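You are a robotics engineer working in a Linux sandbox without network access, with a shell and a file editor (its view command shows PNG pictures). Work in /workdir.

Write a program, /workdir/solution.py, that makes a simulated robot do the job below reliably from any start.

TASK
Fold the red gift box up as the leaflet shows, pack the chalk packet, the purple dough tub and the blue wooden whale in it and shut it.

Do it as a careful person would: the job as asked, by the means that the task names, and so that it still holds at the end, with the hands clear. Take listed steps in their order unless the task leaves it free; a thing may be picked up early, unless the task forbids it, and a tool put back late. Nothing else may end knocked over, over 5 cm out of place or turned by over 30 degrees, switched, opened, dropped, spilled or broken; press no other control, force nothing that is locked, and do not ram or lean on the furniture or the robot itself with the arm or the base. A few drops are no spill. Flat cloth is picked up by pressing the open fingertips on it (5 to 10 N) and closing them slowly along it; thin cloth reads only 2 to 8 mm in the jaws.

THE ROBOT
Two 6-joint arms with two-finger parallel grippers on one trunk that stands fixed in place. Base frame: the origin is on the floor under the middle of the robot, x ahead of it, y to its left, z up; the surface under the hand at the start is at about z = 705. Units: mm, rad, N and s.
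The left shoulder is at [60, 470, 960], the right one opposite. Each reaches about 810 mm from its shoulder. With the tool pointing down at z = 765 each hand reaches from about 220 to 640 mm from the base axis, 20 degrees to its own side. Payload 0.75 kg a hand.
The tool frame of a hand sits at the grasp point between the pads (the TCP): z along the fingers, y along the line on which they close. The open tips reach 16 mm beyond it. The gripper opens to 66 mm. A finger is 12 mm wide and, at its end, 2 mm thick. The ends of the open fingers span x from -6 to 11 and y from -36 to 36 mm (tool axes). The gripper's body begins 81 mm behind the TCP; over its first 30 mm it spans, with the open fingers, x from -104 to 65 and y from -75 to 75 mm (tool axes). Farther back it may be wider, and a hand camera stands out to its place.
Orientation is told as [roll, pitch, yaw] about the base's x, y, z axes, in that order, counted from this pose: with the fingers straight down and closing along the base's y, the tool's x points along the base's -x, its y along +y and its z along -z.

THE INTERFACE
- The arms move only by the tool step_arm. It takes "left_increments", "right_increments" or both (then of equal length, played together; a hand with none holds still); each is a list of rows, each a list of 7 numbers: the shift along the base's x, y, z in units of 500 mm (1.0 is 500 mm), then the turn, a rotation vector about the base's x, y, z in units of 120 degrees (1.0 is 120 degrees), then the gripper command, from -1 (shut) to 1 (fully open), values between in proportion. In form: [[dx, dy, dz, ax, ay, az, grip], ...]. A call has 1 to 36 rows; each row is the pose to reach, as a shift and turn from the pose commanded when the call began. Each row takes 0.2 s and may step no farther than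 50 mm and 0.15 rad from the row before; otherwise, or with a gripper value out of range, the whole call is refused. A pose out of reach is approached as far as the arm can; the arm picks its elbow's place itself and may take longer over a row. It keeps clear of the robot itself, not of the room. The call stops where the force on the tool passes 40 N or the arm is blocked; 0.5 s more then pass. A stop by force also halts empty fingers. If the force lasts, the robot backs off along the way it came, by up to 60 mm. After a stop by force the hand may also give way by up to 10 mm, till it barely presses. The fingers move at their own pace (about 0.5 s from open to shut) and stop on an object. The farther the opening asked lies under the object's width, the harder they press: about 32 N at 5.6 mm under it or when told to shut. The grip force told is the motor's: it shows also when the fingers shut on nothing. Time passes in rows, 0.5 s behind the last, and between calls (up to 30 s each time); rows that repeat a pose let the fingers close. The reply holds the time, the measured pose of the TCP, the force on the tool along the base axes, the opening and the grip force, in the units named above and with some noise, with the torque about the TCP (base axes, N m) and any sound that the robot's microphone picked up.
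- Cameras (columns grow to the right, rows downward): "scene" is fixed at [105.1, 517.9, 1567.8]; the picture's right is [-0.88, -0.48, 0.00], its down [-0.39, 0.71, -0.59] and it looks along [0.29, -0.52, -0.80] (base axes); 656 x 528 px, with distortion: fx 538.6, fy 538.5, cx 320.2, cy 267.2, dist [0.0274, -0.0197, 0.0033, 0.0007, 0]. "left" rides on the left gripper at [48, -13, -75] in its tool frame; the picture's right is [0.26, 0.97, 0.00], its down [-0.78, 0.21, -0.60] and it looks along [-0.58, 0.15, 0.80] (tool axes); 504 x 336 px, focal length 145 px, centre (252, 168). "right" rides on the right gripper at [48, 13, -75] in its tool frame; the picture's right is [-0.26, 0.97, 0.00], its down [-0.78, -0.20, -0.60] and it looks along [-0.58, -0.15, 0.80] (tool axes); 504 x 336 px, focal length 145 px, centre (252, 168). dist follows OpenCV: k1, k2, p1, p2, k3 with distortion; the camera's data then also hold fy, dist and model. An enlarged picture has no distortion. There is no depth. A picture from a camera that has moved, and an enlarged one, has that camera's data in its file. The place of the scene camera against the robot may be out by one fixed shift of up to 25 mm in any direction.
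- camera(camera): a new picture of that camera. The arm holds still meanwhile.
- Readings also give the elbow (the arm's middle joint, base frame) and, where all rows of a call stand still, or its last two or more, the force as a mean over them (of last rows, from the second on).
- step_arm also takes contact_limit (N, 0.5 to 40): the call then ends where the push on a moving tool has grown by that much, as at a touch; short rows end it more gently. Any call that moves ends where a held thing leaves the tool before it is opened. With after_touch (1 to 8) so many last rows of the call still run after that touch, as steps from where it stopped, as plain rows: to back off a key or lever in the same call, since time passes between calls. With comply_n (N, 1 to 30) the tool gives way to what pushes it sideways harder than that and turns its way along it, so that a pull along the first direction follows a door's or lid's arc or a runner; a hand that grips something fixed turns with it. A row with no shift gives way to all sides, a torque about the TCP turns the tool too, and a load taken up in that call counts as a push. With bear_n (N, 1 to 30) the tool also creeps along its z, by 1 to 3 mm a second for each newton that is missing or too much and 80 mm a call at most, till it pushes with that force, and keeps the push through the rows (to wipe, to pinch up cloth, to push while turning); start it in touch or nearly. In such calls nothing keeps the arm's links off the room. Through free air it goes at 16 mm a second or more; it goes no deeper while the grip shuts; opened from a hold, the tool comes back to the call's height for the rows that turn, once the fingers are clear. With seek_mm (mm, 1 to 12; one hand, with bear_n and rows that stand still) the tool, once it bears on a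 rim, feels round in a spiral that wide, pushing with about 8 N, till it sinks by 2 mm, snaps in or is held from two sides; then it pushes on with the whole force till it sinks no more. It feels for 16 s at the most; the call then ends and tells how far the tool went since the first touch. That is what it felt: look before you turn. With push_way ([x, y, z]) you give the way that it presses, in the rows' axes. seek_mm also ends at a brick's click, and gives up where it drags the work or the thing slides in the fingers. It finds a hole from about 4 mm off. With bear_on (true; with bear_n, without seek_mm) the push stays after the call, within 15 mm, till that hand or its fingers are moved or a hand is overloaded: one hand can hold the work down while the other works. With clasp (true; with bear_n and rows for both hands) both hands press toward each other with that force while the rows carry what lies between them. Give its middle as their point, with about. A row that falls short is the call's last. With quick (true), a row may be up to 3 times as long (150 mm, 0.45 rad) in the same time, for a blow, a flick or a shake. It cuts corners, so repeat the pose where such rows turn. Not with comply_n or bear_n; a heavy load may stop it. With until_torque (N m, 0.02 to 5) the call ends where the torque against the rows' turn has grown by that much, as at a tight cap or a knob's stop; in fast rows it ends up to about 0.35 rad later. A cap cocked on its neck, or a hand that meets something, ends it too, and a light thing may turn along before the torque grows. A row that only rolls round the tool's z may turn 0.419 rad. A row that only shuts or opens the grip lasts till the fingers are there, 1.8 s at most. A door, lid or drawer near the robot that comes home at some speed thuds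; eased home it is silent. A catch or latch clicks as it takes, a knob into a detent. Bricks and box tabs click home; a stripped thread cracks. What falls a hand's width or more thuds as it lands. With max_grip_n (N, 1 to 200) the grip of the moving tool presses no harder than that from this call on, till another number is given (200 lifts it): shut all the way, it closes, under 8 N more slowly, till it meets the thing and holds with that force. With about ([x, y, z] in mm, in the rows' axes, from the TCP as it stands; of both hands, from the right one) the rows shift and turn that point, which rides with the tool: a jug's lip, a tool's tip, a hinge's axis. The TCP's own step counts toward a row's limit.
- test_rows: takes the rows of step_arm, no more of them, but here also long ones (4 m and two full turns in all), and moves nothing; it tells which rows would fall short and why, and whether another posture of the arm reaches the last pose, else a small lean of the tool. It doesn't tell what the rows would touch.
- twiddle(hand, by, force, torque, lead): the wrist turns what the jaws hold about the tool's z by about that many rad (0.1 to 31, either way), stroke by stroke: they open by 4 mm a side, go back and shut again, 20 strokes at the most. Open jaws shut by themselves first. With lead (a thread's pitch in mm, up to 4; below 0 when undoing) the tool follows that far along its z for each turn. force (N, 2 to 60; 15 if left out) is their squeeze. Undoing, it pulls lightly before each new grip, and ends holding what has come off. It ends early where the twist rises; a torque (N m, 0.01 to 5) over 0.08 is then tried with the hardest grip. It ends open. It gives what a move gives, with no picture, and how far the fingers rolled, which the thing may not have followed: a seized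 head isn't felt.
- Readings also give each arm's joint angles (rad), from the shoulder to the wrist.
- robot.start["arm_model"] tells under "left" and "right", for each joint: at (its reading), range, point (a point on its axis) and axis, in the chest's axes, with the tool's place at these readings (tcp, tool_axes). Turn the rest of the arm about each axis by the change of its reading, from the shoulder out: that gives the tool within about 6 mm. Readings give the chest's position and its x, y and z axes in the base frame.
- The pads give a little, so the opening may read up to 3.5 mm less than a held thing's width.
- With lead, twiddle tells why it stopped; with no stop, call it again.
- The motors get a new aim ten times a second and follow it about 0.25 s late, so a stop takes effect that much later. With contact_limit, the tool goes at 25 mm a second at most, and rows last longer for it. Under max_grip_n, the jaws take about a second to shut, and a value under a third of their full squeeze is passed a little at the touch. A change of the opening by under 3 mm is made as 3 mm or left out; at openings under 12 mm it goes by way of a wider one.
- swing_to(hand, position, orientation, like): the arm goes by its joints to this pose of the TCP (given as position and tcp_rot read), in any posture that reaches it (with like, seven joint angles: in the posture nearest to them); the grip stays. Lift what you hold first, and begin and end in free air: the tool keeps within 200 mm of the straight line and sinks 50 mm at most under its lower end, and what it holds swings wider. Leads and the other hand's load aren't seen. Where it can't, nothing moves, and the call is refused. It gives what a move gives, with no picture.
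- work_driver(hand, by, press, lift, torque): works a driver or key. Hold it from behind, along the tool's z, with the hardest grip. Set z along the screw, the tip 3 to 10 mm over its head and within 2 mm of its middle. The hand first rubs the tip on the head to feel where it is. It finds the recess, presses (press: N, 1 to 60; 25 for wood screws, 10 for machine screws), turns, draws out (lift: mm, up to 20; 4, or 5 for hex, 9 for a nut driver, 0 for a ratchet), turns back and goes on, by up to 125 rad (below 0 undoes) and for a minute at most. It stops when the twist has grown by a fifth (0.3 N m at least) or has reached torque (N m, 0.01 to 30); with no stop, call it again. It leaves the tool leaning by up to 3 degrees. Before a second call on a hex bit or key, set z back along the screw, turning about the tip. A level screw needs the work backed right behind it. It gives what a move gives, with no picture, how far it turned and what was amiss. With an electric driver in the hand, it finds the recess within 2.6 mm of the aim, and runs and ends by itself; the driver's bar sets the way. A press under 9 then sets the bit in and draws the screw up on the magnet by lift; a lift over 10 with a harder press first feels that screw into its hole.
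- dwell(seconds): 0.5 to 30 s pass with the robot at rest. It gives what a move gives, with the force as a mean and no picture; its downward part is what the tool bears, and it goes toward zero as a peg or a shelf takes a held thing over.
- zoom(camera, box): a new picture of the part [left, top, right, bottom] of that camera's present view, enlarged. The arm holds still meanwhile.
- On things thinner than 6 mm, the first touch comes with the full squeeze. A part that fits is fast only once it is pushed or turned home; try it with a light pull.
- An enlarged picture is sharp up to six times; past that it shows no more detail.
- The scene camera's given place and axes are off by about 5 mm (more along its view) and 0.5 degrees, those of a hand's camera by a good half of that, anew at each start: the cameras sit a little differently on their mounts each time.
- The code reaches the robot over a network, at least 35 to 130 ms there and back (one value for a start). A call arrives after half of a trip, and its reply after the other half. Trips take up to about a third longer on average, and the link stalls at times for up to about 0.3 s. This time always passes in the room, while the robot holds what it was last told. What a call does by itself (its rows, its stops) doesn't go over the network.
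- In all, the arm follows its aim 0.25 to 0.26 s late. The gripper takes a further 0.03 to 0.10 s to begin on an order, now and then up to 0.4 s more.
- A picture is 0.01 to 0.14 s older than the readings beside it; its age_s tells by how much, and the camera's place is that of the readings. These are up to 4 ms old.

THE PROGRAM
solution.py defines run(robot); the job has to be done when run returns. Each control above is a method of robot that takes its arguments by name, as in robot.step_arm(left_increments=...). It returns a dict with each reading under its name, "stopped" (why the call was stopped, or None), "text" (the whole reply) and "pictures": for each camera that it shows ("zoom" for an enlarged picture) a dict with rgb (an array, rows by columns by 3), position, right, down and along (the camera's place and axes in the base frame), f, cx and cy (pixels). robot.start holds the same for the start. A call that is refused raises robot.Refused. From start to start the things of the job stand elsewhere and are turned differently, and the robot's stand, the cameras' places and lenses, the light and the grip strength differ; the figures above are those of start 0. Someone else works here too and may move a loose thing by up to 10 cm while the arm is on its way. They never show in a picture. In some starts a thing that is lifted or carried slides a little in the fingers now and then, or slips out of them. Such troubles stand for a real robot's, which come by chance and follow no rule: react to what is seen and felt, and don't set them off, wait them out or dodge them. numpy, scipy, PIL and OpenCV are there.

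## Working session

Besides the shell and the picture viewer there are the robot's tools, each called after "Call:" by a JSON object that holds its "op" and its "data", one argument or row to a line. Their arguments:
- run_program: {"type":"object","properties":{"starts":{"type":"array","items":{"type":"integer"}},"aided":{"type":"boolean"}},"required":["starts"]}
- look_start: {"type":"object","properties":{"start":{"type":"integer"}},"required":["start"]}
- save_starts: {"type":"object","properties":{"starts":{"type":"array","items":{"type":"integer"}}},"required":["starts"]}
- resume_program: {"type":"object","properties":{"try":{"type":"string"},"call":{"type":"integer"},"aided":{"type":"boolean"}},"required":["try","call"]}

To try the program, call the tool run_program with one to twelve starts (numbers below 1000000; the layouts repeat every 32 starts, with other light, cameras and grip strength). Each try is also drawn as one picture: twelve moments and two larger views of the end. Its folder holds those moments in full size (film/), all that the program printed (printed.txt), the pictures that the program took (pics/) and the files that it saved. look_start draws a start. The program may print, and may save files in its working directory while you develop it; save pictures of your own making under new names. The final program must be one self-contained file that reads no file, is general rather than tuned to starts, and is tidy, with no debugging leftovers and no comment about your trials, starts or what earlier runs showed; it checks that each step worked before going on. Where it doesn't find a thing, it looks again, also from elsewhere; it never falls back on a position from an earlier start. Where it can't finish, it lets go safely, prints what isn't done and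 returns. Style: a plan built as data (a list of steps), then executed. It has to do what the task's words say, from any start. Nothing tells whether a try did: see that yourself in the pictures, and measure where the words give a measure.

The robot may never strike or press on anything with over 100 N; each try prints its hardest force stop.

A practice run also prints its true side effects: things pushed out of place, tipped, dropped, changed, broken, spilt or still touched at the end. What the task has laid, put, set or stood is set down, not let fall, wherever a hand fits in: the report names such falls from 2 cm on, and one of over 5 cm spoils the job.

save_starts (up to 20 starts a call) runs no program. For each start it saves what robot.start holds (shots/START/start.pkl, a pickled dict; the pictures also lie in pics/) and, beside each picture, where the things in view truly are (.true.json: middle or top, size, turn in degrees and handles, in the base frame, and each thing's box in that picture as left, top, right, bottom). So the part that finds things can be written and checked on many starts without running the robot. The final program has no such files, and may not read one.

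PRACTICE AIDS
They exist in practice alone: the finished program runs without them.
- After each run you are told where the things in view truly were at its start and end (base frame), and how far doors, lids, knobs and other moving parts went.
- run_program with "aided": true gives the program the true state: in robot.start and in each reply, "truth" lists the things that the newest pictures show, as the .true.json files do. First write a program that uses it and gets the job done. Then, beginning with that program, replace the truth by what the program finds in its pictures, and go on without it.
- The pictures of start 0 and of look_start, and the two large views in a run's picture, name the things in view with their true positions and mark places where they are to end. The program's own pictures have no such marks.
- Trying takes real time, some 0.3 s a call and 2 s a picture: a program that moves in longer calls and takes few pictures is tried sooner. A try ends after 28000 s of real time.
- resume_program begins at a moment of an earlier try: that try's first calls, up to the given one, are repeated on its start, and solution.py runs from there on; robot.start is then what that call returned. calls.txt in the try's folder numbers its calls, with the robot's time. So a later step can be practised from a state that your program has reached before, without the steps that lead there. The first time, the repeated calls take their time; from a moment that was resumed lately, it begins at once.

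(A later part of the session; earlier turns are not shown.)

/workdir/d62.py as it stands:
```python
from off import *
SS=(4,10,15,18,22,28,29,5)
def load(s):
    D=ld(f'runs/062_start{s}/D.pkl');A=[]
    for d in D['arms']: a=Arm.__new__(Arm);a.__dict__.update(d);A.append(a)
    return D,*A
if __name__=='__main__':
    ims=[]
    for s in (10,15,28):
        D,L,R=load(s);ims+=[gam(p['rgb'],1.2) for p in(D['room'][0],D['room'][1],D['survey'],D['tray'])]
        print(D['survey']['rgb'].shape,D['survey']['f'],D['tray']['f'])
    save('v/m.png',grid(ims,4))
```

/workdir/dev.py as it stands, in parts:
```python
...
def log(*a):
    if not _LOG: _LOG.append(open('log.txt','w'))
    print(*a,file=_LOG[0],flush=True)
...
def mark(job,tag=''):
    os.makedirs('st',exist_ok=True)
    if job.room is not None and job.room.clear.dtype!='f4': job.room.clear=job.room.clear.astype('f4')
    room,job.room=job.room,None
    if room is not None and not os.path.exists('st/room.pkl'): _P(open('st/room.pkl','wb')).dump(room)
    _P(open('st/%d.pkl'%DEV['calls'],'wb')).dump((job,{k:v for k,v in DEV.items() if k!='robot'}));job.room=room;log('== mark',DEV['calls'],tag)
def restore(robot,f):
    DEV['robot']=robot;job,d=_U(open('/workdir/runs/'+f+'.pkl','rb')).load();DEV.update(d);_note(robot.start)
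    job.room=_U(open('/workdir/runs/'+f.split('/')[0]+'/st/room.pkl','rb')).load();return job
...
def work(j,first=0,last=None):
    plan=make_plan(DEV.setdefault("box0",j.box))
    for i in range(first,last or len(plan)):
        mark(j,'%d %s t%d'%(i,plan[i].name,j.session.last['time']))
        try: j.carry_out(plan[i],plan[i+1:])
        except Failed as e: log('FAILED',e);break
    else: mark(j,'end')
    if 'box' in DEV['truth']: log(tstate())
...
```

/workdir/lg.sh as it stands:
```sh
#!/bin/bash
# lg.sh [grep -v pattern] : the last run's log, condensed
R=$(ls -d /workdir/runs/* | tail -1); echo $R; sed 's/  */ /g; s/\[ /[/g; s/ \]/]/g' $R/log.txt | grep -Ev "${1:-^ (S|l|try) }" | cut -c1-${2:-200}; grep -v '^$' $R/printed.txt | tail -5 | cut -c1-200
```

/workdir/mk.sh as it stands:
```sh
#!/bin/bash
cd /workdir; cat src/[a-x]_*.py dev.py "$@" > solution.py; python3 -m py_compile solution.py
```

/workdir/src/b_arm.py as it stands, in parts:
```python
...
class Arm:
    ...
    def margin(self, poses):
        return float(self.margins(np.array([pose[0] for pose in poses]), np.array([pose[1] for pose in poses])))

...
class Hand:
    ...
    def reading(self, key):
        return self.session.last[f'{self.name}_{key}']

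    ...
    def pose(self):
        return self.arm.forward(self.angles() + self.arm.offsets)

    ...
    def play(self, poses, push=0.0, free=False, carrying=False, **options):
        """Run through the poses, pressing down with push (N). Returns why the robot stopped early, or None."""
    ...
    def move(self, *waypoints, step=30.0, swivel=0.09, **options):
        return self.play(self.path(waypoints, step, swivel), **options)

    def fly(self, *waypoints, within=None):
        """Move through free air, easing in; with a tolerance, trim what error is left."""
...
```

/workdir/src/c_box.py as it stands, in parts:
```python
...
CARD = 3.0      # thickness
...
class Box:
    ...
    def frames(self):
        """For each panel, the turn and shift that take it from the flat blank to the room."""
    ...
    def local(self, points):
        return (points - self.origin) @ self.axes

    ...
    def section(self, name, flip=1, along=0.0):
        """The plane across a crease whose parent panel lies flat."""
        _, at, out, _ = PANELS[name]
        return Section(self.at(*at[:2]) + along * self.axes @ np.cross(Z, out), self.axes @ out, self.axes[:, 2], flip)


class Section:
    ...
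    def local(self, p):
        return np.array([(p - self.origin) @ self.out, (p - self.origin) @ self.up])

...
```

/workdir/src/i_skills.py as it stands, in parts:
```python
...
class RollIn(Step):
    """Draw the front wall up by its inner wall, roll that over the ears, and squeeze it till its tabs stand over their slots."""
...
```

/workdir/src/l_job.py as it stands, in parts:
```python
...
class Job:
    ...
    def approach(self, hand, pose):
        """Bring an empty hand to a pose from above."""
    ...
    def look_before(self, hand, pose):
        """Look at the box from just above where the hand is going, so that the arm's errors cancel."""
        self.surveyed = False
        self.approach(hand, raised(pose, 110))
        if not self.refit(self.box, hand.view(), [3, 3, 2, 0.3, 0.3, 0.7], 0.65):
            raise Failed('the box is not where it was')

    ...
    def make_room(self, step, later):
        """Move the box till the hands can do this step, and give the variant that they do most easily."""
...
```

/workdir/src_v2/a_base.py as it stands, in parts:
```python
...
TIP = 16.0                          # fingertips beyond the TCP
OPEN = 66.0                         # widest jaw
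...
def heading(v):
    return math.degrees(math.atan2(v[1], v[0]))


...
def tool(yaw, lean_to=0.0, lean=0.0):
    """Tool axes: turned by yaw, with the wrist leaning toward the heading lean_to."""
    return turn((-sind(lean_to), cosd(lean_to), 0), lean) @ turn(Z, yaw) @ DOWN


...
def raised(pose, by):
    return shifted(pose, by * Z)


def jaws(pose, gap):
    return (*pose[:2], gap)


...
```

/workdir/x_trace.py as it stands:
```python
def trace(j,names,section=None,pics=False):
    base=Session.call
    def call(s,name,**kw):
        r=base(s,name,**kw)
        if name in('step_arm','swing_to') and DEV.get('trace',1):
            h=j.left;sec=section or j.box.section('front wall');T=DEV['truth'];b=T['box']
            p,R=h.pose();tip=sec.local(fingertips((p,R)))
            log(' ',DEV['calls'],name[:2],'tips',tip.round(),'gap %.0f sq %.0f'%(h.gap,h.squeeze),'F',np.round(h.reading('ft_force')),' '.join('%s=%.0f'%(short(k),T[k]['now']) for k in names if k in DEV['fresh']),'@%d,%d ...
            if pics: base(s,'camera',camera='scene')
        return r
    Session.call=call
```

```bash
cd /workdir; cat src/d_see.py; cat runs/088_start27/log.txt | tail -40
```

```text
# ---------------------------------------------------------------- seeing the fingers and the box

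def profiles(image, centres, normals, reach):
    """The image sampled every quarter pixel along a short line through each centre."""
    steps = np.arange(-reach, reach + 0.01, 0.25)
    q = centres[:, None] + normals[:, None] * steps[:, None] - 0.5
    return steps, map_coordinates(image, [q[..., 1], q[..., 0]], order=1, cval=np.nan)


def step_place(values, first, width):
    """Where, in samples from first, a profile makes its step within the given width."""
    part = np.take_along_axis(values, np.clip(first[:, None] + np.arange(width + 1), 0, values.shape[1] - 1), 1)
    share = (part[:, -1:] - part) / (part[:, -1:] - part[:, :1] + 1e-6)
    return np.clip(share, -0.2, 1.2).sum(1) - 0.5


def image_normals(cam, points, tangents, outward):
    p = project(cam, points)
    t = project(cam, points + tangents) - p
    n = np.c_[t[:, 1], -t[:, 0]] / (np.linalg.norm(t, axis=1)[:, None] + 1e-9)
    return p, n * np.sign(np.sum(n * (project(cam, points + outward) - p), 1))[:, None]


# Outline edges of an open finger (tool axes, y from its pad): from, to, outward, points.
FINGER_EDGES = [((-4.1, 0.7, 8), (-19.9, 4.9, -37), (-1, 0, 0), 14),
                ((8.7, 3.8, 13), (14.4, 14.9, -14), (0, 1, 0), 14),
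                ((0, 0, 15.9), (5, 0, 15.9), (0, 0, 1), 5)]
FINGER_HULL = np.array([(-7, -2, 18), (11, -2, 18), (11, 6, 18), (18, 45, -30), (29, 70, -62), (-40, 60, -70), (-40, 5, -80)])


def find_mount(arm, pictures):
    """How the hand camera sits on its mount, from where it sees its own open fingers in all these pictures."""
    spread = np.r_[2.5, 2.5, 2.5, np.radians([0.25] * 3)]
    grey = np.mean([picture['rgb'].max(2) for picture in pictures], 0) + 10
    tcp, r = arm.forward(pictures[0]['angles'])
    edges = [(np.linspace(a, b, n) + Y * pictures[0]['gap'] / 2, np.tile(unit(np.subtract(b, a)), (n, 1)),
              np.tile(out, (n, 1))) for a, b, out, n in FINGER_EDGES]
    points, tangents, outward = (np.vstack([v * (1, s, 1) for v in part for s in (1, -1)]) @ r.T for part in zip(*edges))
    points, x = points + tcp, np.zeros(6)

    def camera(x):
        return arm.camera(pictures[0], np.zeros(6), x * spread)

    for reach in (12, 8, 6, 4, 3, 3):
        p, n = image_normals(camera(x), points, tangents, outward)
        steps, v = profiles(grey, p, n, reach + 1)
        rise = np.nan_to_num(np.log(v[:, 8:] / v[:, :-8]))
        k = rise.argmax(1)
        found = p + n * np.clip(np.nan_to_num(steps[k] + (step_place(v, k - 3, 14) - 3) / 4), -reach, reach)[:, None]
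        n = n * (rise.max(1) > 0.15)[:, None]
        x = least_squares(lambda x: np.r_[np.sum((project(camera(x), points) - found) * n, 1), 0.4 * x], x,
                          loss='cauchy', f_scale=max(0.4, reach / 6), max_nfev=8).x
    return x * spread


def outline_samples():
    """For each panel: points along its outline, their tangents and outward normals, and whether the card is cut there."""
    samples = {}
    for name, (_, _, _, outline) in PANELS.items():
        rows = []
        for a, b in zip(outline, np.roll(outline, -1, 0)):
            length, t = np.linalg.norm(b - a), unit(b - a)
            if length > 20:
                rows += [[*(a + s * t), 0, *t, 0, t[1], -t[0], 0] for s in np.linspace(3, length - 3, int(length / 4))]
        points, tangents, normals = np.array(rows).reshape(-1, 3, 3).transpose(1, 0, 2)
        creases = [(at, out) for other, (parent, at, out, _) in PANELS.items() if name in (other, parent) and parent]
        cut = np.min([np.abs((points - at) @ out) for at, out in creases], 0) > 1
        samples[name] = points, tangents, normals, cut
    return samples


SAMPLES = outline_samples()


def first_card(frames, eye, points):
    """How far along each ray from the eye the card is first met (1 is at the point), or infinity."""
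    nearest = np.full(len(points), np.inf)
    for name, hull in HULLS.items():
        r, t = frames[name]
        start, ray = (eye - t) @ r, (points - eye) @ r
        far = (CARD / 2 - start[2]) / (ray[:, 2] + 1e-9)
        offset = (start[:2] + far[:, None] * ray[:, :2])[:, None] - hull
        edge = np.roll(hull, -1, 0) - hull
        inside = (edge[:, 0] * offset[..., 1] - edge[:, 1] * offset[..., 0] >= 0).all(1)
        nearest = np.where(inside & (far > 0), np.minimum(nearest, far), nearest)
    return nearest


def visible_edges(box, cam, names=PANELS):
    """Edges of the box that show: its outline against the surroundings, and brown cut edges in front of red card.

    Gives their places, panels, pixels and outward normals there, and which of them are such brown bands."""
    frames, eye, parts = box.frames(), cam['position'], []
    for name in names:
        (flat, tangents, normals, cut), (r, t) = SAMPLES[name], frames[name]
        view = (eye - t) @ r - flat
        facing = np.sum(view * normals, 1) / np.linalg.norm(view, axis=1)
        upper = ((facing > 0) != (view[:, 2] > CARD / 2))[:, None]
        parts.append(((flat + CARD * upper * Z) @ r.T + t, (flat + CARD / 2 * Z) @ r.T + t, tangents @ r.T,
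                      (normals + (2 * upper - 1) * Z) @ r.T, cut * facing, np.full(len(flat), name)))
    points, middles, tangents, outward, showing, panel = (np.concatenate(v) for v in zip(*parts))
    aside = np.cross(points - eye, tangents)
    aside *= (np.sign(np.sum(aside * outward, 1)) / (np.linalg.norm(aside, axis=1) + 1e-9))[:, None]
    depth = (points - eye) @ cam['along']
    pixel = aside * (depth / cam['f'])[:, None]
    near, far = (first_card(frames, eye, points + k * pixel) for k in (1, 4))
    band = (showing > 0.5) & np.isfinite(near + far) & (first_card(frames, eye, middles) > 0.985)
    points = points + (middles - points) * np.select([band, showing > 0], [1, 2])[:, None]      # red ends where a cut edge begins
    p, n = image_normals(cam, points, tangents, aside)
    keep = (depth > 25) & (p > 4).all(1) & (p < np.array(cam['rgb'].shape[1::-1]) - 4).all(1)
    keep &= band | np.isinf(near) & np.isinf(far)
    keep[keep] = ~cam['hidden'][p[keep, 1].astype(int), p[keep, 0].astype(int)]
    return points[keep], panel[keep], p[keep], n[keep], band[keep]


def redness(rgb):
    r, g, b = (rgb[..., c].astype('f4') for c in range(3))
    return (r - np.maximum(g, b)) / (r + g + 12)


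def behind_fingers(cam, pose, gap):
    """The parts of a hand's picture that its fingers hide."""
    hidden = np.zeros(cam['rgb'].shape[:2], 'u1')
    for side in (1, -1):
        pixels = project(cam, pose[0] + (FINGER_HULL + Y * gap / 2) * (1, side, 1) @ pose[1].T)
        cv2.fillConvexPoly(hidden, cv2.convexHull(pixels.astype('i4')), 1)
    return hidden > 0


def card_edges(cam, p, n, band, reach):
    """Along each normal, how far off the red card ends, or a band crosses it; else nan.

    The step in brightness is the sharper one. Against shadow there is only the step in colour."""
    steps, green = profiles(cam['rgb'][..., 1].astype('f4') + 6, p, n, min(40, math.ceil(reach.max())) + 5)
    red = profiles(cam['red'], p, n, steps[-1])[1]
    inner = np.fmax(red[:, :-40], red[:, 12:-28])
    ends = (inner > 0.22) * (red[:, 30:-10] < 0.5 * inner)
    rise, fade = np.log(green[:, 24:-16] / green[:, 16:-24]) * ends, 1.5 * (red[:, 14:-26] - red[:, 26:-14]) * ends
    flank = np.fmin(red[:, 5:-35], red[:, 35:-5])
    dip = 2.5 * (flank - (red[:, 16:-24] + red[:, 20:-20] + red[:, 24:-16]) / 3) * (flank > 0.18)
    off, places = steps[20:-20] / reach[:, None], np.full(len(p), np.nan)
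    for cue, wanted, values in ((fade, ~band, red), (rise, ~band, green), (dip, band, None)):
        strength = np.nan_to_num(cue) * (np.abs(off) <= 1)
        k = (strength * (1 - 0.4 * off ** 2)).argmax(1)
        place = steps[k + 20] if values is None else steps[k + 14] + step_place(values, k + 14, 12) / 4
        places = np.where(wanted & (strength[np.arange(len(k)), k] > 0.2), place, places)
    return places


def fit_box(box, cam, pose_spread, bend_spread):
    """The box that best matches the picture, given how far its pose (mm, degrees) and bends may be off.

    Also gives the covariance of all these, and the share of the edges that was found."""
    loose, spread = list(bend_spread), np.r_[pose_spread, list(bend_spread.values())]
    x, doubt = np.zeros(len(spread)), np.eye(len(spread))

    def state():
        v = x * spread
        return Box(box.origin + v[:3], exp_rot(np.radians(v[3:6])) @ box.axes,
                   box.bends | {name: box.bends[name] + d for name, d in zip(loose, v[6:])})

    for slack in (1, 1, 0.7, 0.5, 0.3, 0.15, 0.08, 0.04, 0.02, 0.02):
        now = state()
        frames, (points, panel, p, n, band) = now.frames(), visible_edges(now, cam)
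        if len(p) < 20:
            return box, doubt, 0.0
        pull = np.stack([np.sum((project(cam, points + 0.1 * axis) - p) * n, 1) * 10 for axis in (X, Y, Z)], 1)
        columns = [pull, np.radians(np.cross(points - now.origin, pull))]
        for name in loose:
            (r, t), (_, at, out, _) = frames[name], PANELS[name]
            columns.append(np.radians(np.cross(points - r @ at - t, pull) @ r @ np.cross(out, Z))
                           * np.isin(panel, offspring(name)))
        slope = np.column_stack(columns) * spread
        reach = 2 + 2.5 * np.sqrt(np.sum((slope @ doubt) * slope, 1) + slack ** 2 * np.sum(slope ** 2, 1))
        off = card_edges(cam, p, n, band, reach)
        seen, change = np.isfinite(off), np.zeros(len(x))
        slope, off, scale = slope[seen], off[seen], np.clip(reach[seen], 0, 40) / 4 + band[seen] / 2
        for _ in range(4):
            weight = 0.25 / (scale ** 2 + (off - slope @ change) ** 2)
            doubt = np.linalg.inv(slope.T @ (slope * weight[:, None]) + np.eye(len(x)))
            change = doubt @ (slope.T @ (off * weight) - x)
        x += change
    near = np.maximum(2, 3 * np.linalg.norm(pull, axis=1))
    return state(), doubt * np.outer(spread, spread), np.mean(np.isfinite(card_edges(cam, p, n, band, near)))


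def scan_bend(box, cam, name, spread):
    """The bend of one crease at which most edges of the card beyond it are found."""
    def support(bend):
        _, _, p, n, band = visible_edges(box.bent({name: bend}), cam, offspring(name))
        off = card_edges(cam, p, n, band, np.full(len(p), 4.0)) if len(p) else np.zeros(0)
        return np.nansum(np.exp(-off ** 2 / 8)) - 0.3 * len(p) - ((bend - box.bends[name]) / spread) ** 2

    return max(np.arange(max(-20, box.bends[name] - 3 * spread), min(135, box.bends[name] + 3 * spread), 3), key=support)


def level_grid(centre, span, step):
    """Points on the level of centre, with rows along x and columns along y."""
    steps = np.arange(-round(span / step), round(span / step) + 1) * step
    return centre + steps[:, None, None] * X + steps[None, :, None] * Y


def top_view(cam, image, centre, span, step):
    """The picture laid out on a level grid; 0 where it shows nothing."""
    points = level_grid(centre, span, step)
    pixels = np.where(((points - cam['position']) @ cam['along'] > 20)[..., None], project(cam, points) - 0.5, -9)
    return cv2.remap(image.astype('f4'), pixels.astype('f4'), None, cv2.INTER_LINEAR)


def locate(cam, score, solids, centre, reach, yaws, step, rim=0.0, allowed=None):
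    """Where, within reach of centre, a thing made of convex solids covers the most score, with little of it in a rim round it.

    Gives its place, its yaw and the mean score under it."""
    eye, best = cam['position'], (-np.inf,)

    def shadows(yaw):
        points = [solid @ turn(Z, yaw).T + centre for solid in solids]
        return [(eye + (p - eye) * ((eye[2] - centre[2]) / (eye[2] - p[:, 2:])) - centre)[:, 1::-1] / step for p in points]

    outlines = [shadows(yaw) for yaw in yaws]
    half, rim = math.ceil(max(np.abs(np.vstack(o)).max() for o in outlines) + rim / step), round(rim / step)
    view, places = top_view(cam, score, centre, (half + round(reach / step)) * step, step), level_grid(centre, reach, step)
    barred = np.zeros(places.shape[:2], bool) if allowed is None else ~allowed(places)
    for yaw, polygons in zip(yaws, outlines):
        mask = np.zeros((2 * half + 1,) * 2, 'u1')
        for polygon in polygons:
            cv2.fillConvexPoly(mask, cv2.convexHull(((polygon + half) * 16).round().astype('i4')), 1, shift=4)
        sums = cv2.matchTemplate(view, mask.astype('f4'), cv2.TM_CCORR)
        if rim:
            ring = cv2.dilate(mask, cv2.getStructuringElement(cv2.MORPH_ELLIPSE, (2 * rim + 1,) * 2)) - mask
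            sums -= cv2.matchTemplate(np.maximum(view, 0), ring.astype('f4'), cv2.TM_CCORR)
        sums[barred] = -mask.size
        at = np.unravel_index(sums.argmax(), sums.shape)
        best = max(best, (sums[at], at, yaw, sums[at] / mask.sum()))
    return places[best[1]], *best[2:]


def locate_box(box, cam, reach, yaws):
    """The box moved to where the picture is red, and how much of it is red there. What the fingers hide doesn't count."""
    score = np.where(cam['red'] > 0.2, 1.0, -1.0 * ~cam['hidden'])
    solids = [corners - TABLE * Z for corners in box.placed(0, 0, 0).corners()]
    place, yaw, _ = locate(cam, score, solids, box.origin, reach, yaws, 4)
    place, yaw, cover = locate(cam, score, solids, place, 20, yaw + np.arange(-4, 5), 2)
    return box.placed(*place[:2], yaw), cover


   end roll 48 gap 46.2/45.5 sq 4.6 in 0.3 wt=15 iw=60
  call 321 step_arm row 3 the held thing left the tool; C=M 
  S 327 0.97  396,345/174 [ 8  4 -1] wt=15/? iw=20/? 
wt wt=7 iw=28 est 15 20
== mark 328 second
 try 1 ease 1.7
  l 331 1.00  395,345/174 [ 8  3 -1] wt=13/7 iw=20/28 
   end roll 45 gap 5.1/4.1 sq 9.5 in -4.4 wt=103 iw=35
  call 335 step_arm row 3 the held thing left the tool; C=M 
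  S 341 0.97  395,340/174 [9 4 0] wt=65/? iw=20/34 
  S 344 0.99  395,339/174 [9 3 1] wt=65/? iw=20/34 
wt wt=54 iw=34 est 65 20
== mark 345 root
 try 1 ease 2.5 1.0 55.0
  l 348 0.89  396,341/175 [9 4 0] wt=66/54 iw=24/34 
    trim 2.8>4.3
    trim 4.3>1.4
    trim 1.4>1.0
   end roll 48 gap 50.1/43.1 sq 6.0 in -1.4 fw=49 wt=83 iw=25 ls=71 rs=81
  S 362 0.97  391,341/176 [8 5 1] fw=18/? iw=25/31 
fw fw=21 wt=54 iw=31 ls=71 rs=81 est 18 66 25 69 82
 try 1 ease 2.4 19.0 76.0
  l 367 0.92  390,340/176 [8 3 0] wt=65/54 iw=21/31 
    trim 1.3>1.2
    trim 1.2>0.9
  call 372 step_arm row 6 the held thing left the tool; C=M 
  call 373 step_arm row 9 passed its limit at 40 N  
   end roll 15 gap 50.1/50.9 sq 2.7 in -4.1 fw=27 wt=62 iw=31 ls=71 rs=79
  S 379 0.96  391,330/176 [9 5 1] fw=19/22 iw=24/31 
  S 382 0.99  391,328/176 [8 3 1] iw=24/31 
fw fw=22 wt=54 iw=31 ls=71 rs=79 est 19 67 24 69 80
 try 1 ease 2.4 20.0 77.0
  l 387 0.94  391,328/176 [8 4 0] iw=21/31 
    trim 2.4>3.0
    trim 3.0>1.9
    trim 1.9>0.7
   end roll 47 gap 46.5/45.7 sq 3.8 in -6.7 fw=76 iw=30 ls=72 rs=78
  S 399 0.94  389,327/176 [9 5 1] fw=38/37 iw=19/30 
fw fw=37 wt=54? iw=30 ls=72 rs=78 est 38 65 19 69 79
== mark 400 front
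```

```bash
cd /workdir; cat > r.py <<'E'
def run(robot):
    j=restore(robot,'088_start27/st/345')
    work(j,8,11)
E
./mk.sh r.py
```

```text
(no output)
```

Call:
{"op": "resume_program", "data": {
  "try": "088_start27",
  "call": 345,
  "aided": true
}}

```text
start 27: the program ran to its end; ended at 779 s after 66 calls; force stops 0; side effects: none; picture: runs/089_start27/film.png
truly, at the start (base frame, mm): red gift box middle [463.0, 394.0, 706.0], turned -179.0 degrees; chalk packet middle [521.0, -107.0, 720.0], turned -94.0 degrees; red gift box inside top [463.0, 393.0, 708.0], turned -179.0 degrees; purple dough tub middle [435.0, -104.0, 725.0], turned -99.0 degrees; blue wooden whale middle [355.0, -77.0, 720.0], turned -107.0 degrees; red gift box right back ear middle [349.0, 290.0, 706.0], turned to 0.0 degrees (shut 90.0, open 0.0); red gift box right lid wing middle [361.0, 190.0, 706.0], turned to 0.0 degrees (shut 90.0, open 0.0); red gift box back wall middle [465.0, 292.0, 706.0], turned to -0.0 degrees (shut 90.0, open 0.0); red gift box lid middle [467.0, 195.0, 706.0], turned to 0.0 degrees (shut 90.0, open 0.0); red gift box right side middle [346.0, 392.0, 706.0], turned to 0.0 degrees (shut 90.0, open 0.0); tray of presents middle [436.0, -94.0, 712.0], turned -99.0 degrees; red gift box lid flap middle [469.0, 103.0, 706.0], turned to 0.0 degrees (shut 90.0, open 0.0); red gift box left lid wing middle [574.0, 194.0, 706.0], turned to 0.0 degrees (shut 90.0, open 0.0); red gift box left back ear middle [582.0, 295.0, 706.0], turned to 0.0 degrees (shut 90.0, open 0.0); red gift box left side middle [581.0, 397.0, 706.0], turned to 0.0 degrees (shut 90.0, open 0.0); red gift box right front ear middle [344.0, 494.0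, 706.0], turned to -0.0 degrees (shut 90.0, open 0.0)
truly, at the end (base frame, mm): red gift box middle [378.0, 321.0, 706.0], turned 177.0 degrees; chalk packet middle [520.0, -108.0, 720.0], turned -92.0 degrees; red gift box inside top [378.0, 319.0, 708.0], turned 177.0 degrees; purple dough tub middle [434.0, -107.0, 725.0], turned -97.0 degrees; blue wooden whale middle [353.0, -81.0, 720.0], turned -106.0 degrees; red gift box right back ear middle [304.0, 245.0, 737.0], turned to 76.6 degrees (shut 90.0, open 0.0); red gift box left back ear middle [441.0, 235.0, 736.0], turned to 72.5 degrees (shut 90.0, open 0.0); red gift box inner wall middle [383.0, 415.0, 774.0], turned to 28.1 degrees (shut 90.0, open 0.0); red gift box right side middle [282.0, 327.0, 732.0], turned to 79.2 degrees (shut 90.0, open 0.0); red gift box back wall middle [372.0, 219.0, 706.0], turned to 0.0 degrees (shut 90.0, open 0.0); red gift box left side middle [473.0, 315.0, 732.0], turned to 81.6 degrees (shut 90.0, open 0.0); red gift box lid middle [366.0, 122.0, 706.0], turned to -0.0 degrees (shut 90.0, open 0.0); red gift box wall top middle [384.0, 429.0, 750.0], turned to 44.2 degrees (shut 90.0, open 0.0); red gift box right front ear middle [315.0, 404.0, 737.0], turned to 78.9 degrees (shut 90.0, open 0.0); red gift box left front ear middle [449.0, 395.0, 736.0], turned to 80.8 degrees (shut 90.0, open 0.0); red gift box right lid wing middle [260.0, 125.0, 707.0], turned to 0.1 degrees (shut 90.0, open 0.0)
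truly, parts that move: red gift box right back ear turns from 90 (shut) to 0 (open) degrees: 0 at the start, 0 to 77.7 on the way, 76.6 at the end; red gift box right lid wing turns from 90 (shut) to 0 (open) degrees: 0 at the start, 0 to 0.1 on the way, 0.1 at the end; red gift box back wall turns from 90 (shut) to 0 (open) degrees: -0 at the start, -0.2 to 0.1 on the way, 0 at the end; red gift box lid turns from 90 (shut) to 0 (open) degrees: 0 at the start, 0 to 0.1 on the way, -0 at the end; red gift box right side turns from 90 (shut) to 0 (open) degrees: 0 at the start, 0 to 81.3 on the way, 79.2 at the end; red gift box lid flap turns from 90 (shut) to 0 (open) degrees: 0 at the start, 0 to 0 on the way, 0 at the end; red gift box left lid wing turns from 90 (shut) to 0 (open) degrees: 0 at the start, 0 to 0.2 on the way, 0.2 at the end; red gift box left back ear turns from 90 (shut) to 0 (open) degrees: 0 at the start, 0 to 73.1 on the way, 72.5 at the end
```

```bash
cd /workdir; ./lg.sh zzz; ls runs/089_start27/looks; sed -n 1,40p crop.py; cat sim.py | head -60
```

```text
/workdir/runs/089_start27
== mark 345 8 fold the front wall t617
 try 1 ease 2.5 1.0 55.0
 l 348 0.95 394,339/174 [8 3 0] wt=65/54 iw=24/34 
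 S 362 0.97 391,339/175 [8 5 1] fw=16/? wt=65/? iw=25/32 
 try 1 ease 2.5 17.0 71.0
 l 366 0.92 390,337/175 [7 3 0] wt=63/54 iw=25/32 
 S 377 0.90 390,335/176 [8 5 1] fw=37/? wt=81/54 
 try 1 ease 2.7 38.0 92.0
 l 381 0.94 389,335/176 [8 4 0] wt=71/54 iw=11/28 
 S 393 0.97 389,325/176 [9 4 0] fw=50/53 wt=70/44 iw=6/28 lfe=71/77 
== mark 393 9 fold the left side t721
 try -1 ease 2.2 73.0 97.0
 l 397 0.89 388,325/176 [8 4 1] wt=70/44 iw=6/28 lfe=71/77 
 S 411 0.96 386,325/176 [9 5 1] wt=71/44 iw=4/28 ls=83/82 lfe=64/81 lbe=70/72 
== mark 411 10 fold the right side t778
== mark 411 end
iw=28 lbe=72 lfe=81 ls=82 rbe=77 rfe=79 rs=79 wt=44 @378,321,706 y177 t0
348.pkl
362.pkl
366.pkl
377.pkl
381.pkl
393.pkl
397.pkl
411.pkl
"""crop.py RUN x,y,z half idx... : crops of the run's last scene pictures round a point"""
import sys,glob,json,re,numpy as np
from PIL import Image,ImageDraw
R=glob.glob('runs/%s*'%sys.argv[1])[0]
fs=sorted(glob.glob(R+'/pics/*_scene.png'),key=lambda f:int(re.findall(r'(\d+)_scene',f)[0]))
P=np.array(eval(sys.argv[2]),float);half=int(sys.argv[3]);idx=[int(a) for a in sys.argv[4:]]
fs=[fs[i] for i in idx];n=min(3,len(fs));S=420
W=Image.new('RGB',(n*S,-(-len(fs)//n)*S))
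for i,f in enumerate(fs):
    c=json.load(open(f[:-4]+'.json'));d=P-c['position'];z=d@c['along'];u,v=c['cx']+c['f']*(d@c['right'])/z,c['cy']+c['f']*(d@c['down'])/z
    im=Image.open(f).convert('RGB').crop((u-half,v-half,u+half,v+half)).resize((S,S),Image.LANCZOS)
    im=Image.fromarray(((np.array(im)/255.)**0.6*255).astype('u1'));ImageDraw.Draw(im).text((4,4),f.split('/')[-1],fill='yellow');W.paste(im,(i%n*S,i//n*S))
W.save('v/m.png')
from d62 import *
class H:
    def __init__(s,arm): s.arm=arm
def fake(s):
    D,L,R=load(s);j=Job.__new__(Job);j.left,j.right=H(L),H(R);rd,bd=ld(f'v/room{s}.pkl')
    j.room=Room.__new__(Room);j.room.__dict__.update(rd);j.box=Box(bd['origin'],bd['axes']);j.box=j.box.placed(*j.box.origin[:2],j.box.yaw);return j
def simulate(j,plan):
    out=[]
    def move(route):
        tracks=list(zip(*[j.handles(j.box.placed(*p)) for p in route]))
        n=max(2,max(sum(float(ease_of(j.left,j.room,*stacked(t[:n+1])))>.2 for n in range(len(route))) for t in tracks))
        j.box=j.box.placed(*route[n-1]);out.append('>%d,%d/%d%s'%(*route[n-1][:2],wrap(route[n-1][2]),'' if n==len(route) else '..'))
    j.move_box=move;j.survey=lambda:0
    for i,st in enumerate(plan):
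        states={Crease:[{getattr(st,'panel',0):b} for b in {'wall top':(12,32),'front wall':(20,45)}.get(getattr(st,'panel',0),(20,40,85) if j.box.bends.get(getattr(st,'panel',0),0)<5 else(85,))],FirmRoot:[{'wall top':70,'inner wall':30}],SweepEar:[{getattr(st,'panel',0):72}],TuckEar:[{getattr(st,'panel',0):92}],RollIn:[{'front wall':90,'wall top':90,'inner wall':90,'left side':90,'right side':90,'left front ear':90,'right front ear':90}],ClickTabs:[{}],RaiseLid:[{'back wall':45,'lid':13}]}.get(type(st),[{}])
        e=9
        for b in states:
            try: v=j.make_room(st,plan[i+1:])
            except Failed: out.append('FAIL');v=st.variants[0]
            P=Places(j.box,j.room,False);e=min(e,st.eases(j,P,[P.here]).max());j.box=j.box.bent(b)
        if isinstance(st,RaiseLid): out.append(str(v));j.box=j.box.placed(*j.box.at(0,v[3])[:2],j.box.yaw)
        out.append('%d:%.1f'%(i,e) if e<.7 else '%d'%i)
    return out
if __name__=='__main__':
    for s in SS:
        j=fake(s);t0=time.time();print(s,'%d,%d/%d'%(*j.box.origin[:2],j.box.yaw),*simulate(j,make_plan(j.box)),'%.0fs'%(time.time()-t0))
```

```bash
cd /workdir; cat > r.py <<'E'
def run(robot):
    j=restore(robot,'089_start27/st/411');hand=j.left
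    N='front wall','wall top','inner wall','left front ear','right front ear','left side','right side'
    step=RollIn();flip=j.make_room(step,[])
    j.look_before(hand, j.box.section('front wall', flip).pose(-30, 20, 0, OPEN))
    sec=j.box.section('front wall', flip);(r,t)=j.box.frames()['inner wall']
    log(flip,sec.local(r@(0,-185,0)+t),sec.local(r@(0,-134.5,0)+t))
    mark(j,'looked')
    trace(j,N,sec)
    def outer(e,h,roll,gap): return sec.pose(e,h,roll,gap,1)
    hand.fly(outer(55,75,-30,66),outer(50,30,-30,66),within=1.5)
    for at in [(35,25,-30,66),(22,25,-30,66),(12,25,-30,66),(4,25,-30,66),(-4,25,-30,66),(-12,25,-25,66)]:
        hand.move(outer(*at),step=4,swivel=0.05)
E
./mk.sh x_trace.py r.py
```

```text
(no output)
```

Call:
{"op": "resume_program", "data": {
  "try": "089_start27",
  "call": 411,
  "aided": true
}}

```text
start 27: the program ran to its end; ended at 816 s after 31 calls; force stops 0; side effects: gift box front is still touched; picture: runs/090_start27/film.png
truly, at the start (base frame, mm): red gift box middle [463.0, 394.0, 706.0], turned -179.0 degrees; chalk packet middle [521.0, -107.0, 720.0], turned -94.0 degrees; red gift box inside top [463.0, 393.0, 708.0], turned -179.0 degrees; purple dough tub middle [435.0, -104.0, 725.0], turned -99.0 degrees; blue wooden whale middle [355.0, -77.0, 720.0], turned -107.0 degrees; red gift box right back ear middle [349.0, 290.0, 706.0], turned to 0.0 degrees (shut 90.0, open 0.0); red gift box right lid wing middle [361.0, 190.0, 706.0], turned to 0.0 degrees (shut 90.0, open 0.0); red gift box back wall middle [465.0, 292.0, 706.0], turned to -0.0 degrees (shut 90.0, open 0.0); red gift box lid middle [467.0, 195.0, 706.0], turned to 0.0 degrees (shut 90.0, open 0.0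); red gift box right side middle [346.0, 392.0, 706.0], turned to 0.0 degrees (shut 90.0, open 0.0); tray of presents middle [436.0, -94.0, 712.0], turned -99.0 degrees; red gift box lid flap middle [469.0, 103.0, 706.0], turned to 0.0 degrees (shut 90.0, open 0.0); red gift box left lid wing middle [574.0, 194.0, 706.0], turned to 0.0 degrees (shut 90.0, open 0.0); red gift box left back ear middle [582.0, 295.0, 706.0], turned to 0.0 degrees (shut 90.0, open 0.0); red gift box left side middle [581.0, 397.0, 706.0], turned to 0.0 degrees (shut 90.0, open 0.0); red gift box right front ear middle [344.0, 494.0, 706.0], turned to -0.0 degrees (shut 90.0, open 0.0)
truly, at the end (base frame, mm): red gift box middle [406.0, 308.0, 707.0], turned 178.0 degrees; chalk packet middle [520.0, -108.0, 720.0], turned -92.0 degrees; red gift box inside top [406.0, 306.0, 708.0], turned 178.0 degrees; purple dough tub middle [434.0, -107.0, 725.0], turned -97.0 degrees; blue wooden whale middle [353.0, -81.0, 720.0], turned -105.0 degrees; red gift box inner wall middle [409.0, 401.0, 775.0], turned to 28.1 degrees (shut 90.0, open 0.0); red gift box front wall middle [409.0, 400.0, 727.0], turned to 52.0 degrees (shut 90.0, open 0.0); red gift box left front ear middle [475.0, 383.0, 737.0], turned to 80.7 degrees (shut 90.0, open 0.0); red gift box right front ear middle [341.0, 389.0, 738.0], turned to 79.0 degrees (shut 90.0, open 0.0); red gift box left side middle [501.0, 304.0, 732.0], turned to 81.3 degrees (shut 90.0, open 0.0); red gift box right side middle [309.0, 312.0, 732.0], turned to 79.0 degrees (shut 90.0, open 0.0); red gift box left back ear middle [471.0, 224.0, 736.0], turned to 72.5 degrees (shut 90.0, open 0.0); red gift box right back ear middle [334.0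, 231.0, 737.0], turned to 76.6 degrees (shut 90.0, open 0.0); red gift box back wall middle [402.0, 206.0, 706.0], turned to 0.2 degrees (shut 90.0, open 0.0); left birch drawer middle [431.0, 244.0, 591.0], slid to 0.0 (shut 0.0, open 304.0); red gift box lid middle [398.0, 109.0, 707.0], turned to 0.0 degrees (shut 90.0, open 0.0)
truly, parts that move: red gift box right back ear turns from 90 (shut) to 0 (open) degrees: 0 at the start, 0 to 77.1 on the way, 76.6 at the end; red gift box right lid wing turns from 90 (shut) to 0 (open) degrees: 0 at the start, 0 to 0.1 on the way, 0.1 at the end; red gift box back wall turns from 90 (shut) to 0 (open) degrees: -0 at the start, -0.6 to 0.2 on the way, 0.2 at the end; red gift box lid turns from 90 (shut) to 0 (open) degrees: 0 at the start, 0 to 0.2 on the way, 0 at the end; red gift box right side turns from 90 (shut) to 0 (open) degrees: 0 at the start, 0 to 81.3 on the way, 79 at the end; red gift box lid flap turns from 90 (shut) to 0 (open) degrees: 0 at the start, 0 to 0 on the way, 0 at the end; red gift box left lid wing turns from 90 (shut) to 0 (open) degrees: 0 at the start, 0 to 0.2 on the way, 0.2 at the end; red gift box left back ear turns from 90 (shut) to 0 (open) degrees: 0 at the start, 0 to 72.9 on the way, 72.5 at the end
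```

```bash
cd /workdir; ./lg.sh zzz; python3 crop.py 090 406,370,740 70 -7 -5 -1
```

```text
/workdir/runs/090_start27
 move [386. 326. 177.] [406. 346. 177.] 2
 l 414 0.96 385,324/176 [8 3 0] wt=71/44 iw=4/28 lfe=64/81 
 S 428 0.96 414,344/177 [9 5 1] wt=72/44 iw=3/28 lfe=62/81 
 try 1 ease 0.5
 l 432 0.98 414,342/177 [8 2 1] wt=68/44 iw=5/28 lfe=62/81 
1 [6.2 89.4] [32.5 46.3]
== mark 432 looked
 433 st tips [20. 45.] gap 66 sq 0 F [-1. -0. 1.] fw=51 wt=44 iw=28 lfe=81 rfe=79 ls=82 rs=79 @406,340,707 t0
 434 st tips [20. 45.] gap 66 sq 0 F [-0. 1. 1.] fw=51 wt=44 iw=28 lfe=81 rfe=79 ls=82 rs=79 @406,340,707 t0
 435 st tips [21. 45.] gap 66 sq 0 F [-0. -0. -0.] fw=50 wt=44 iw=28 lfe=80 rfe=79 ls=82 rs=79 @406,340,707 t0
 436 st tips [21. 46.] gap 66 sq 0 F [-2. -1. -1.] fw=50 wt=44 iw=28 lfe=80 rfe=79 ls=82 rs=79 @406,340,707 t0
 437 st tips [8. 45.] gap 66 sq 0 F [1. 1. -0.] fw=50 wt=44 iw=28 lfe=80 rfe=79 ls=82 rs=79 @406,340,707 t0
 438 st tips [-3. 44.] gap 66 sq 0 F [2. 0. -2.] fw=50 wt=44 iw=28 lfe=80 rfe=79 ls=82 rs=79 @406,339,707 t0
 439 st tips [-14. 45.] gap 66 sq 0 F [2. 0. -2.] fw=50 wt=44 iw=28 lfe=80 rfe=79 ls=82 rs=79 @406,330,707 t0
 440 st tips [-22. 44.] gap 66 sq 0 F [2. -0. -1.] fw=50 wt=44 iw=28 lfe=80 rfe=79 ls=82 rs=79 @405,321,707 t0
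 441 st tips [-31. 43.] gap 66 sq 0 F [1. -0. -0.] fw=50 wt=44 iw=28 lfe=80 rfe=79 ls=82 rs=79 @405,313,707 t0
 442 st tips [-37. 41.] gap 66 sq 0 F [3. 0. -2.] fw=52 wt=44 iw=28 lfe=81 rfe=79 ls=81 rs=79 @406,308,707 t0Traceback (most recent call last):
  File "/workdir/crop.py", line 7, in <module>
    fs=[fs[i] for i in idx];n=min(3,len(fs));S=420
        ~~^^^
IndexError: list index out of range
```

View /workdir/v/m.png

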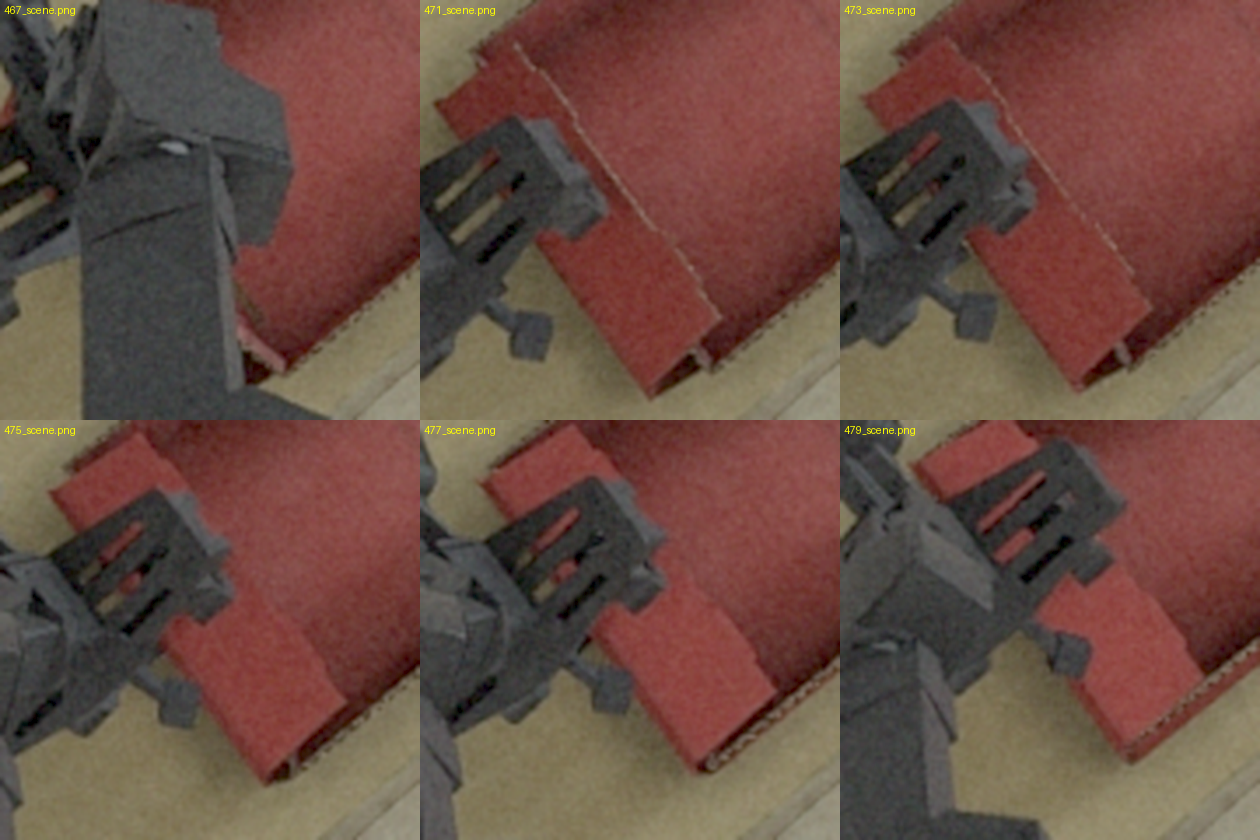

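```bash
cd /workdir; cat > r.py <<'E'
def pin_pose(box,y,lean):
    back=box.section('back wall');axes=tool(heading(back.out)+180,heading(back.out),lean)
    return box.at(0,y,CARD)-TIP*axes[:,2],axes,OPEN
def run(robot):
    j=restore(robot,'090_start27/st/432');hand=j.left;flip=1
    N='front wall','wall top','inner wall','left front ear','right front ear','left side','right side','back wall'
    pose=pin_pose(j.box,215,25);log('margin',j.right.arm.margin([pose]))
    j.approach(j.right,raised(pose,12))
    j.right.play([raised(pose,6)]*12,bear_n=10,push_way=[0,0,-1],bear_on=True)
    log(j.right.pose()[0]-pose[0],j.right.reading('ft_force'))
    j.look_before(hand, j.box.section('front wall', flip).pose(-30, 20, 0, OPEN))
    sec=j.box.section('front wall', flip)
    mark(j,'pinned')
    trace(j,N,sec)
    def outer(e,h,roll,gap): return sec.pose(e,h,roll,gap,1)
    hand.fly(outer(70,75,-40,66),outer(50,28,-40,66),within=1.5)
    for at in [(33,33,-40,66),(22,37,-40,66),(12,39,-40,66),(1,40,-40,66),(1,40,-28,58),(1,38,-16,50),(1,30,-3,46),(1,20,0,38),(1,12,0,28),(1,7,0,18)]:
        hand.move(outer(*at),step=3,swivel=0.05,max_grip_n=200)
    hand.move(jaws(outer(1.5,7,0,10),0),(None,),(None,))
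    mark(j,'squeezed')
E
./mk.sh x_trace.py r.py
```

```text
(no output)
```

Call:
{"op": "resume_program", "data": {
  "try": "090_start27",
  "call": 432,
  "aided": true
}}

```text
start 27: the program ran to its end; ended at 831 s after 19 calls; force stops 0; side effects: gift box front is still touched; gift box roll is still touched; gift box inner is still touched; picture: runs/091_start27/film.png
truly, at the start (base frame, mm): red gift box middle [463.0, 394.0, 706.0], turned -179.0 degrees; chalk packet middle [521.0, -107.0, 720.0], turned -94.0 degrees; red gift box inside top [463.0, 393.0, 708.0], turned -179.0 degrees; purple dough tub middle [435.0, -104.0, 725.0], turned -99.0 degrees; blue wooden whale middle [355.0, -77.0, 720.0], turned -107.0 degrees; red gift box right back ear middle [349.0, 290.0, 706.0], turned to 0.0 degrees (shut 90.0, open 0.0); red gift box right lid wing middle [361.0, 190.0, 706.0], turned to 0.0 degrees (shut 90.0, open 0.0); red gift box back wall middle [465.0, 292.0, 706.0], turned to -0.0 degrees (shut 90.0, open 0.0); red gift box lid middle [467.0, 195.0, 706.0], turned to 0.0 degrees (shut 90.0, open 0.0); red gift box right side middle [346.0, 392.0, 706.0], turned to 0.0 degrees (shut 90.0, open 0.0); tray of presents middle [436.0, -94.0, 712.0], turned -99.0 degrees; red gift box lid flap middle [469.0, 103.0, 706.0], turned to 0.0 degrees (shut 90.0, open 0.0); red gift box left lid wing middle [574.0, 194.0, 706.0], turned to 0.0 degrees (shut 90.0, open 0.0); red gift box left back ear middle [582.0, 295.0, 706.0], turned to 0.0 degrees (shut 90.0, open 0.0); red gift box left side middle [581.0, 397.0, 706.0], turned to 0.0 degrees (shut 90.0, open 0.0); red gift box right front ear middle [344.0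, 494.0, 706.0], turned to -0.0 degrees (shut 90.0, open 0.0)
truly, at the end (base frame, mm): red gift box middle [409.0, 314.0, 707.0], turned 176.0 degrees; chalk packet middle [520.0, -108.0, 720.0], turned -92.0 degrees; red gift box inside top [409.0, 312.0, 708.0], turned 176.0 degrees; purple dough tub middle [434.0, -107.0, 725.0], turned -97.0 degrees; blue wooden whale middle [353.0, -81.0, 720.0], turned -106.0 degrees; red gift box front wall middle [415.0, 400.0, 730.0], turned to 68.5 degrees (shut 90.0, open 0.0); red gift box wall top middle [416.0, 409.0, 757.0], turned to 24.5 degrees (shut 90.0, open 0.0); red gift box lid middle [394.0, 115.0, 707.0], turned to 0.1 degrees (shut 90.0, open 0.0); red gift box inner wall middle [415.0, 399.0, 784.0], turned to 21.3 degrees (shut 90.0, open 0.0); red gift box right front ear middle [346.0, 395.0, 738.0], turned to 83.4 degrees (shut 90.0, open 0.0); red gift box left front ear middle [483.0, 385.0, 738.0], turned to 83.6 degrees (shut 90.0, open 0.0); red gift box lid flap middle [388.0, 23.0, 707.0], turned to 0.0 degrees (shut 90.0, open 0.0); red gift box right lid wing middle [288.0, 120.0, 707.0], turned to 0.1 degrees (shut 90.0, open 0.0); red gift box back wall middle [401.0, 212.0, 707.0], turned to -0.5 degrees (shut 90.0, open 0.0); red gift box left lid wing middle [500.0, 104.0, 707.0], turned to 0.2 degrees (shut 90.0, open 0.0); red gift box right side middle [312.0, 321.0, 732.0], turned to 77.1 degrees (shut 90.0, open 0.0)
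truly, parts that move: red gift box right back ear turns from 90 (shut) to 0 (open) degrees: 0 at the start, 0 to 76.6 on the way, 76.6 at the end; red gift box right lid wing turns from 90 (shut) to 0 (open) degrees: 0 at the start, 0 to 0.1 on the way, 0.1 at the end; red gift box back wall turns from 90 (shut) to 0 (open) degrees: -0 at the start, -0.5 to 0.3 on the way, -0.5 at the end; red gift box lid turns from 90 (shut) to 0 (open) degrees: 0 at the start, 0 to 0.1 on the way, 0.1 at the end; red gift box right side turns from 90 (shut) to 0 (open) degrees: 0 at the start, 0 to 79.2 on the way, 77.1 at the end; red gift box lid flap turns from 90 (shut) to 0 (open) degrees: 0 at the start, 0 to 0 on the way, 0 at the end; red gift box left lid wing turns from 90 (shut) to 0 (open) degrees: 0 at the start, 0 to 0.2 on the way, 0.2 at the end; red gift box left back ear turns from 90 (shut) to 0 (open) degrees: 0 at the start, 0 to 72.5 on the way, 72.5 at the end
```

```bash
cd /workdir; ./lg.sh zzz
```

```text
/workdir/runs/091_start27
margin -0.25935469171934866
 call 434 step_arm None ['right hand out of reach, approached as far as the arm can: row 5 (row 5: joint 2 at its end (1 is at the shoulder); short by 6.0 mm and 0.0 rad)']
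 call 435 step_arm None ['right_still pressing with: 10', 'right hand out of reach, approached as far as the arm can: row 1 (row 1: joint 2 at its end (1 is at the shoulder); short by 5.0 mm and 0.0 r
[-9.7 -14.9 21.] [1.0, 1.7, 0.9]
 call 436 swing_to None ['right_still pressing with: 10']
 call 437 step_arm None ['right_still pressing with: 10']
 call 438 dwell None ['right_still pressing with: 10']
 l 439 0.98 413,343/177 [7 2 2] iw=8/28 lfe=62/81 
== mark 439 pinned
 call 440 step_arm None ['right_still pressing with: 10']
 440 st tips [24. 50.] gap 66 sq 0 F [1. -0. 2.] fw=48 iw=36 lfe=80 rfe=78 ls=82 rs=79 bw=-0 @406,341,707 t0
 call 441 step_arm None ['right_still pressing with: 10']
 441 st tips [7. 52.] gap 66 sq 0 F [2. 1. -2.] fw=54 iw=35 lfe=81 rfe=79 ls=81 rs=78 bw=-0 @406,335,706 t0
 call 442 step_arm None ['right_still pressing with: 10']
 442 st tips [-4. 56.] gap 66 sq 0 F [2. 1. -2.] fw=54 iw=34 lfe=81 rfe=79 ls=81 rs=78 bw=0 @405,332,706 t0
 call 443 step_arm None ['right_still pressing with: 10']
 443 st tips [-13. 57.] gap 66 sq 0 F [2. 1. -2.] fw=54 iw=34 lfe=81 rfe=79 ls=81 rs=78 bw=0 @405,326,707 t0
 call 444 step_arm None ['right_still pressing with: 10']
 444 st tips [-24. 60.] gap 66 sq 0 F [3. 1. -2.] fw=54 iw=34 lfe=81 rfe=79 ls=81 rs=78 bw=0 @405,314,707 t0
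 call 445 step_arm None ['right_still pressing with: 10']
 445 st tips [-24. 52.] gap 58 sq 0 F [3. 0. -2.] fw=54 iw=34 lfe=81 rfe=79 ls=81 rs=78 bw=0 @404,311,706 t0
 call 446 step_arm None ['right_still pressing with: 10']
 446 st tips [-23. 42.] gap 50 sq 0 F [1. 1. -2.] fw=53 iw=34 lfe=80 rfe=79 ls=81 rs=78 bw=-0 @404,311,706 t0
 call 447 step_arm None ['right_still pressing with: 10']
 447 st tips [-22. 31.] gap 47 sq 0 F [-2. 1. 1.] fw=53 iw=34 lfe=80 rfe=79 ls=81 rs=78 bw=-0 @404,310,707 t0
 call 448 step_arm None ['right_still pressing with: 10']
 448 st tips [-18. 22.] gap 38 sq 0 F [-1. 0. 1.] fw=53 iw=34 lfe=80 rfe=79 ls=81 rs=78 bw=0 @404,310,706 t0
 call 449 step_arm None ['right_still pressing with: 10']
 449 st tips [-12. 11.] gap 28 sq 0 F [-0. -0. 2.] fw=47 iw=33 lfe=78 rfe=77 ls=81 rs=78 bw=-0 @404,308,707 t0
 call 450 step_arm None ['right_still pressing with: 10']
 450 st tips [-13. 14.] gap 20 sq 13 F [-10. -1. 23.] fw=55 iw=27 lfe=80 rfe=79 ls=79 rs=78 bw=-0 @407,310,707 t0
 call 451 step_arm None ['right_still pressing with: 10']
 451 st tips [-16. 15.] gap 12 sq 31 F [-2. -7. 26.] fw=68 iw=21 lfe=84 rfe=83 ls=78 rs=77 bw=-0 @409,314,707 t0
== mark 451 squeezed
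```

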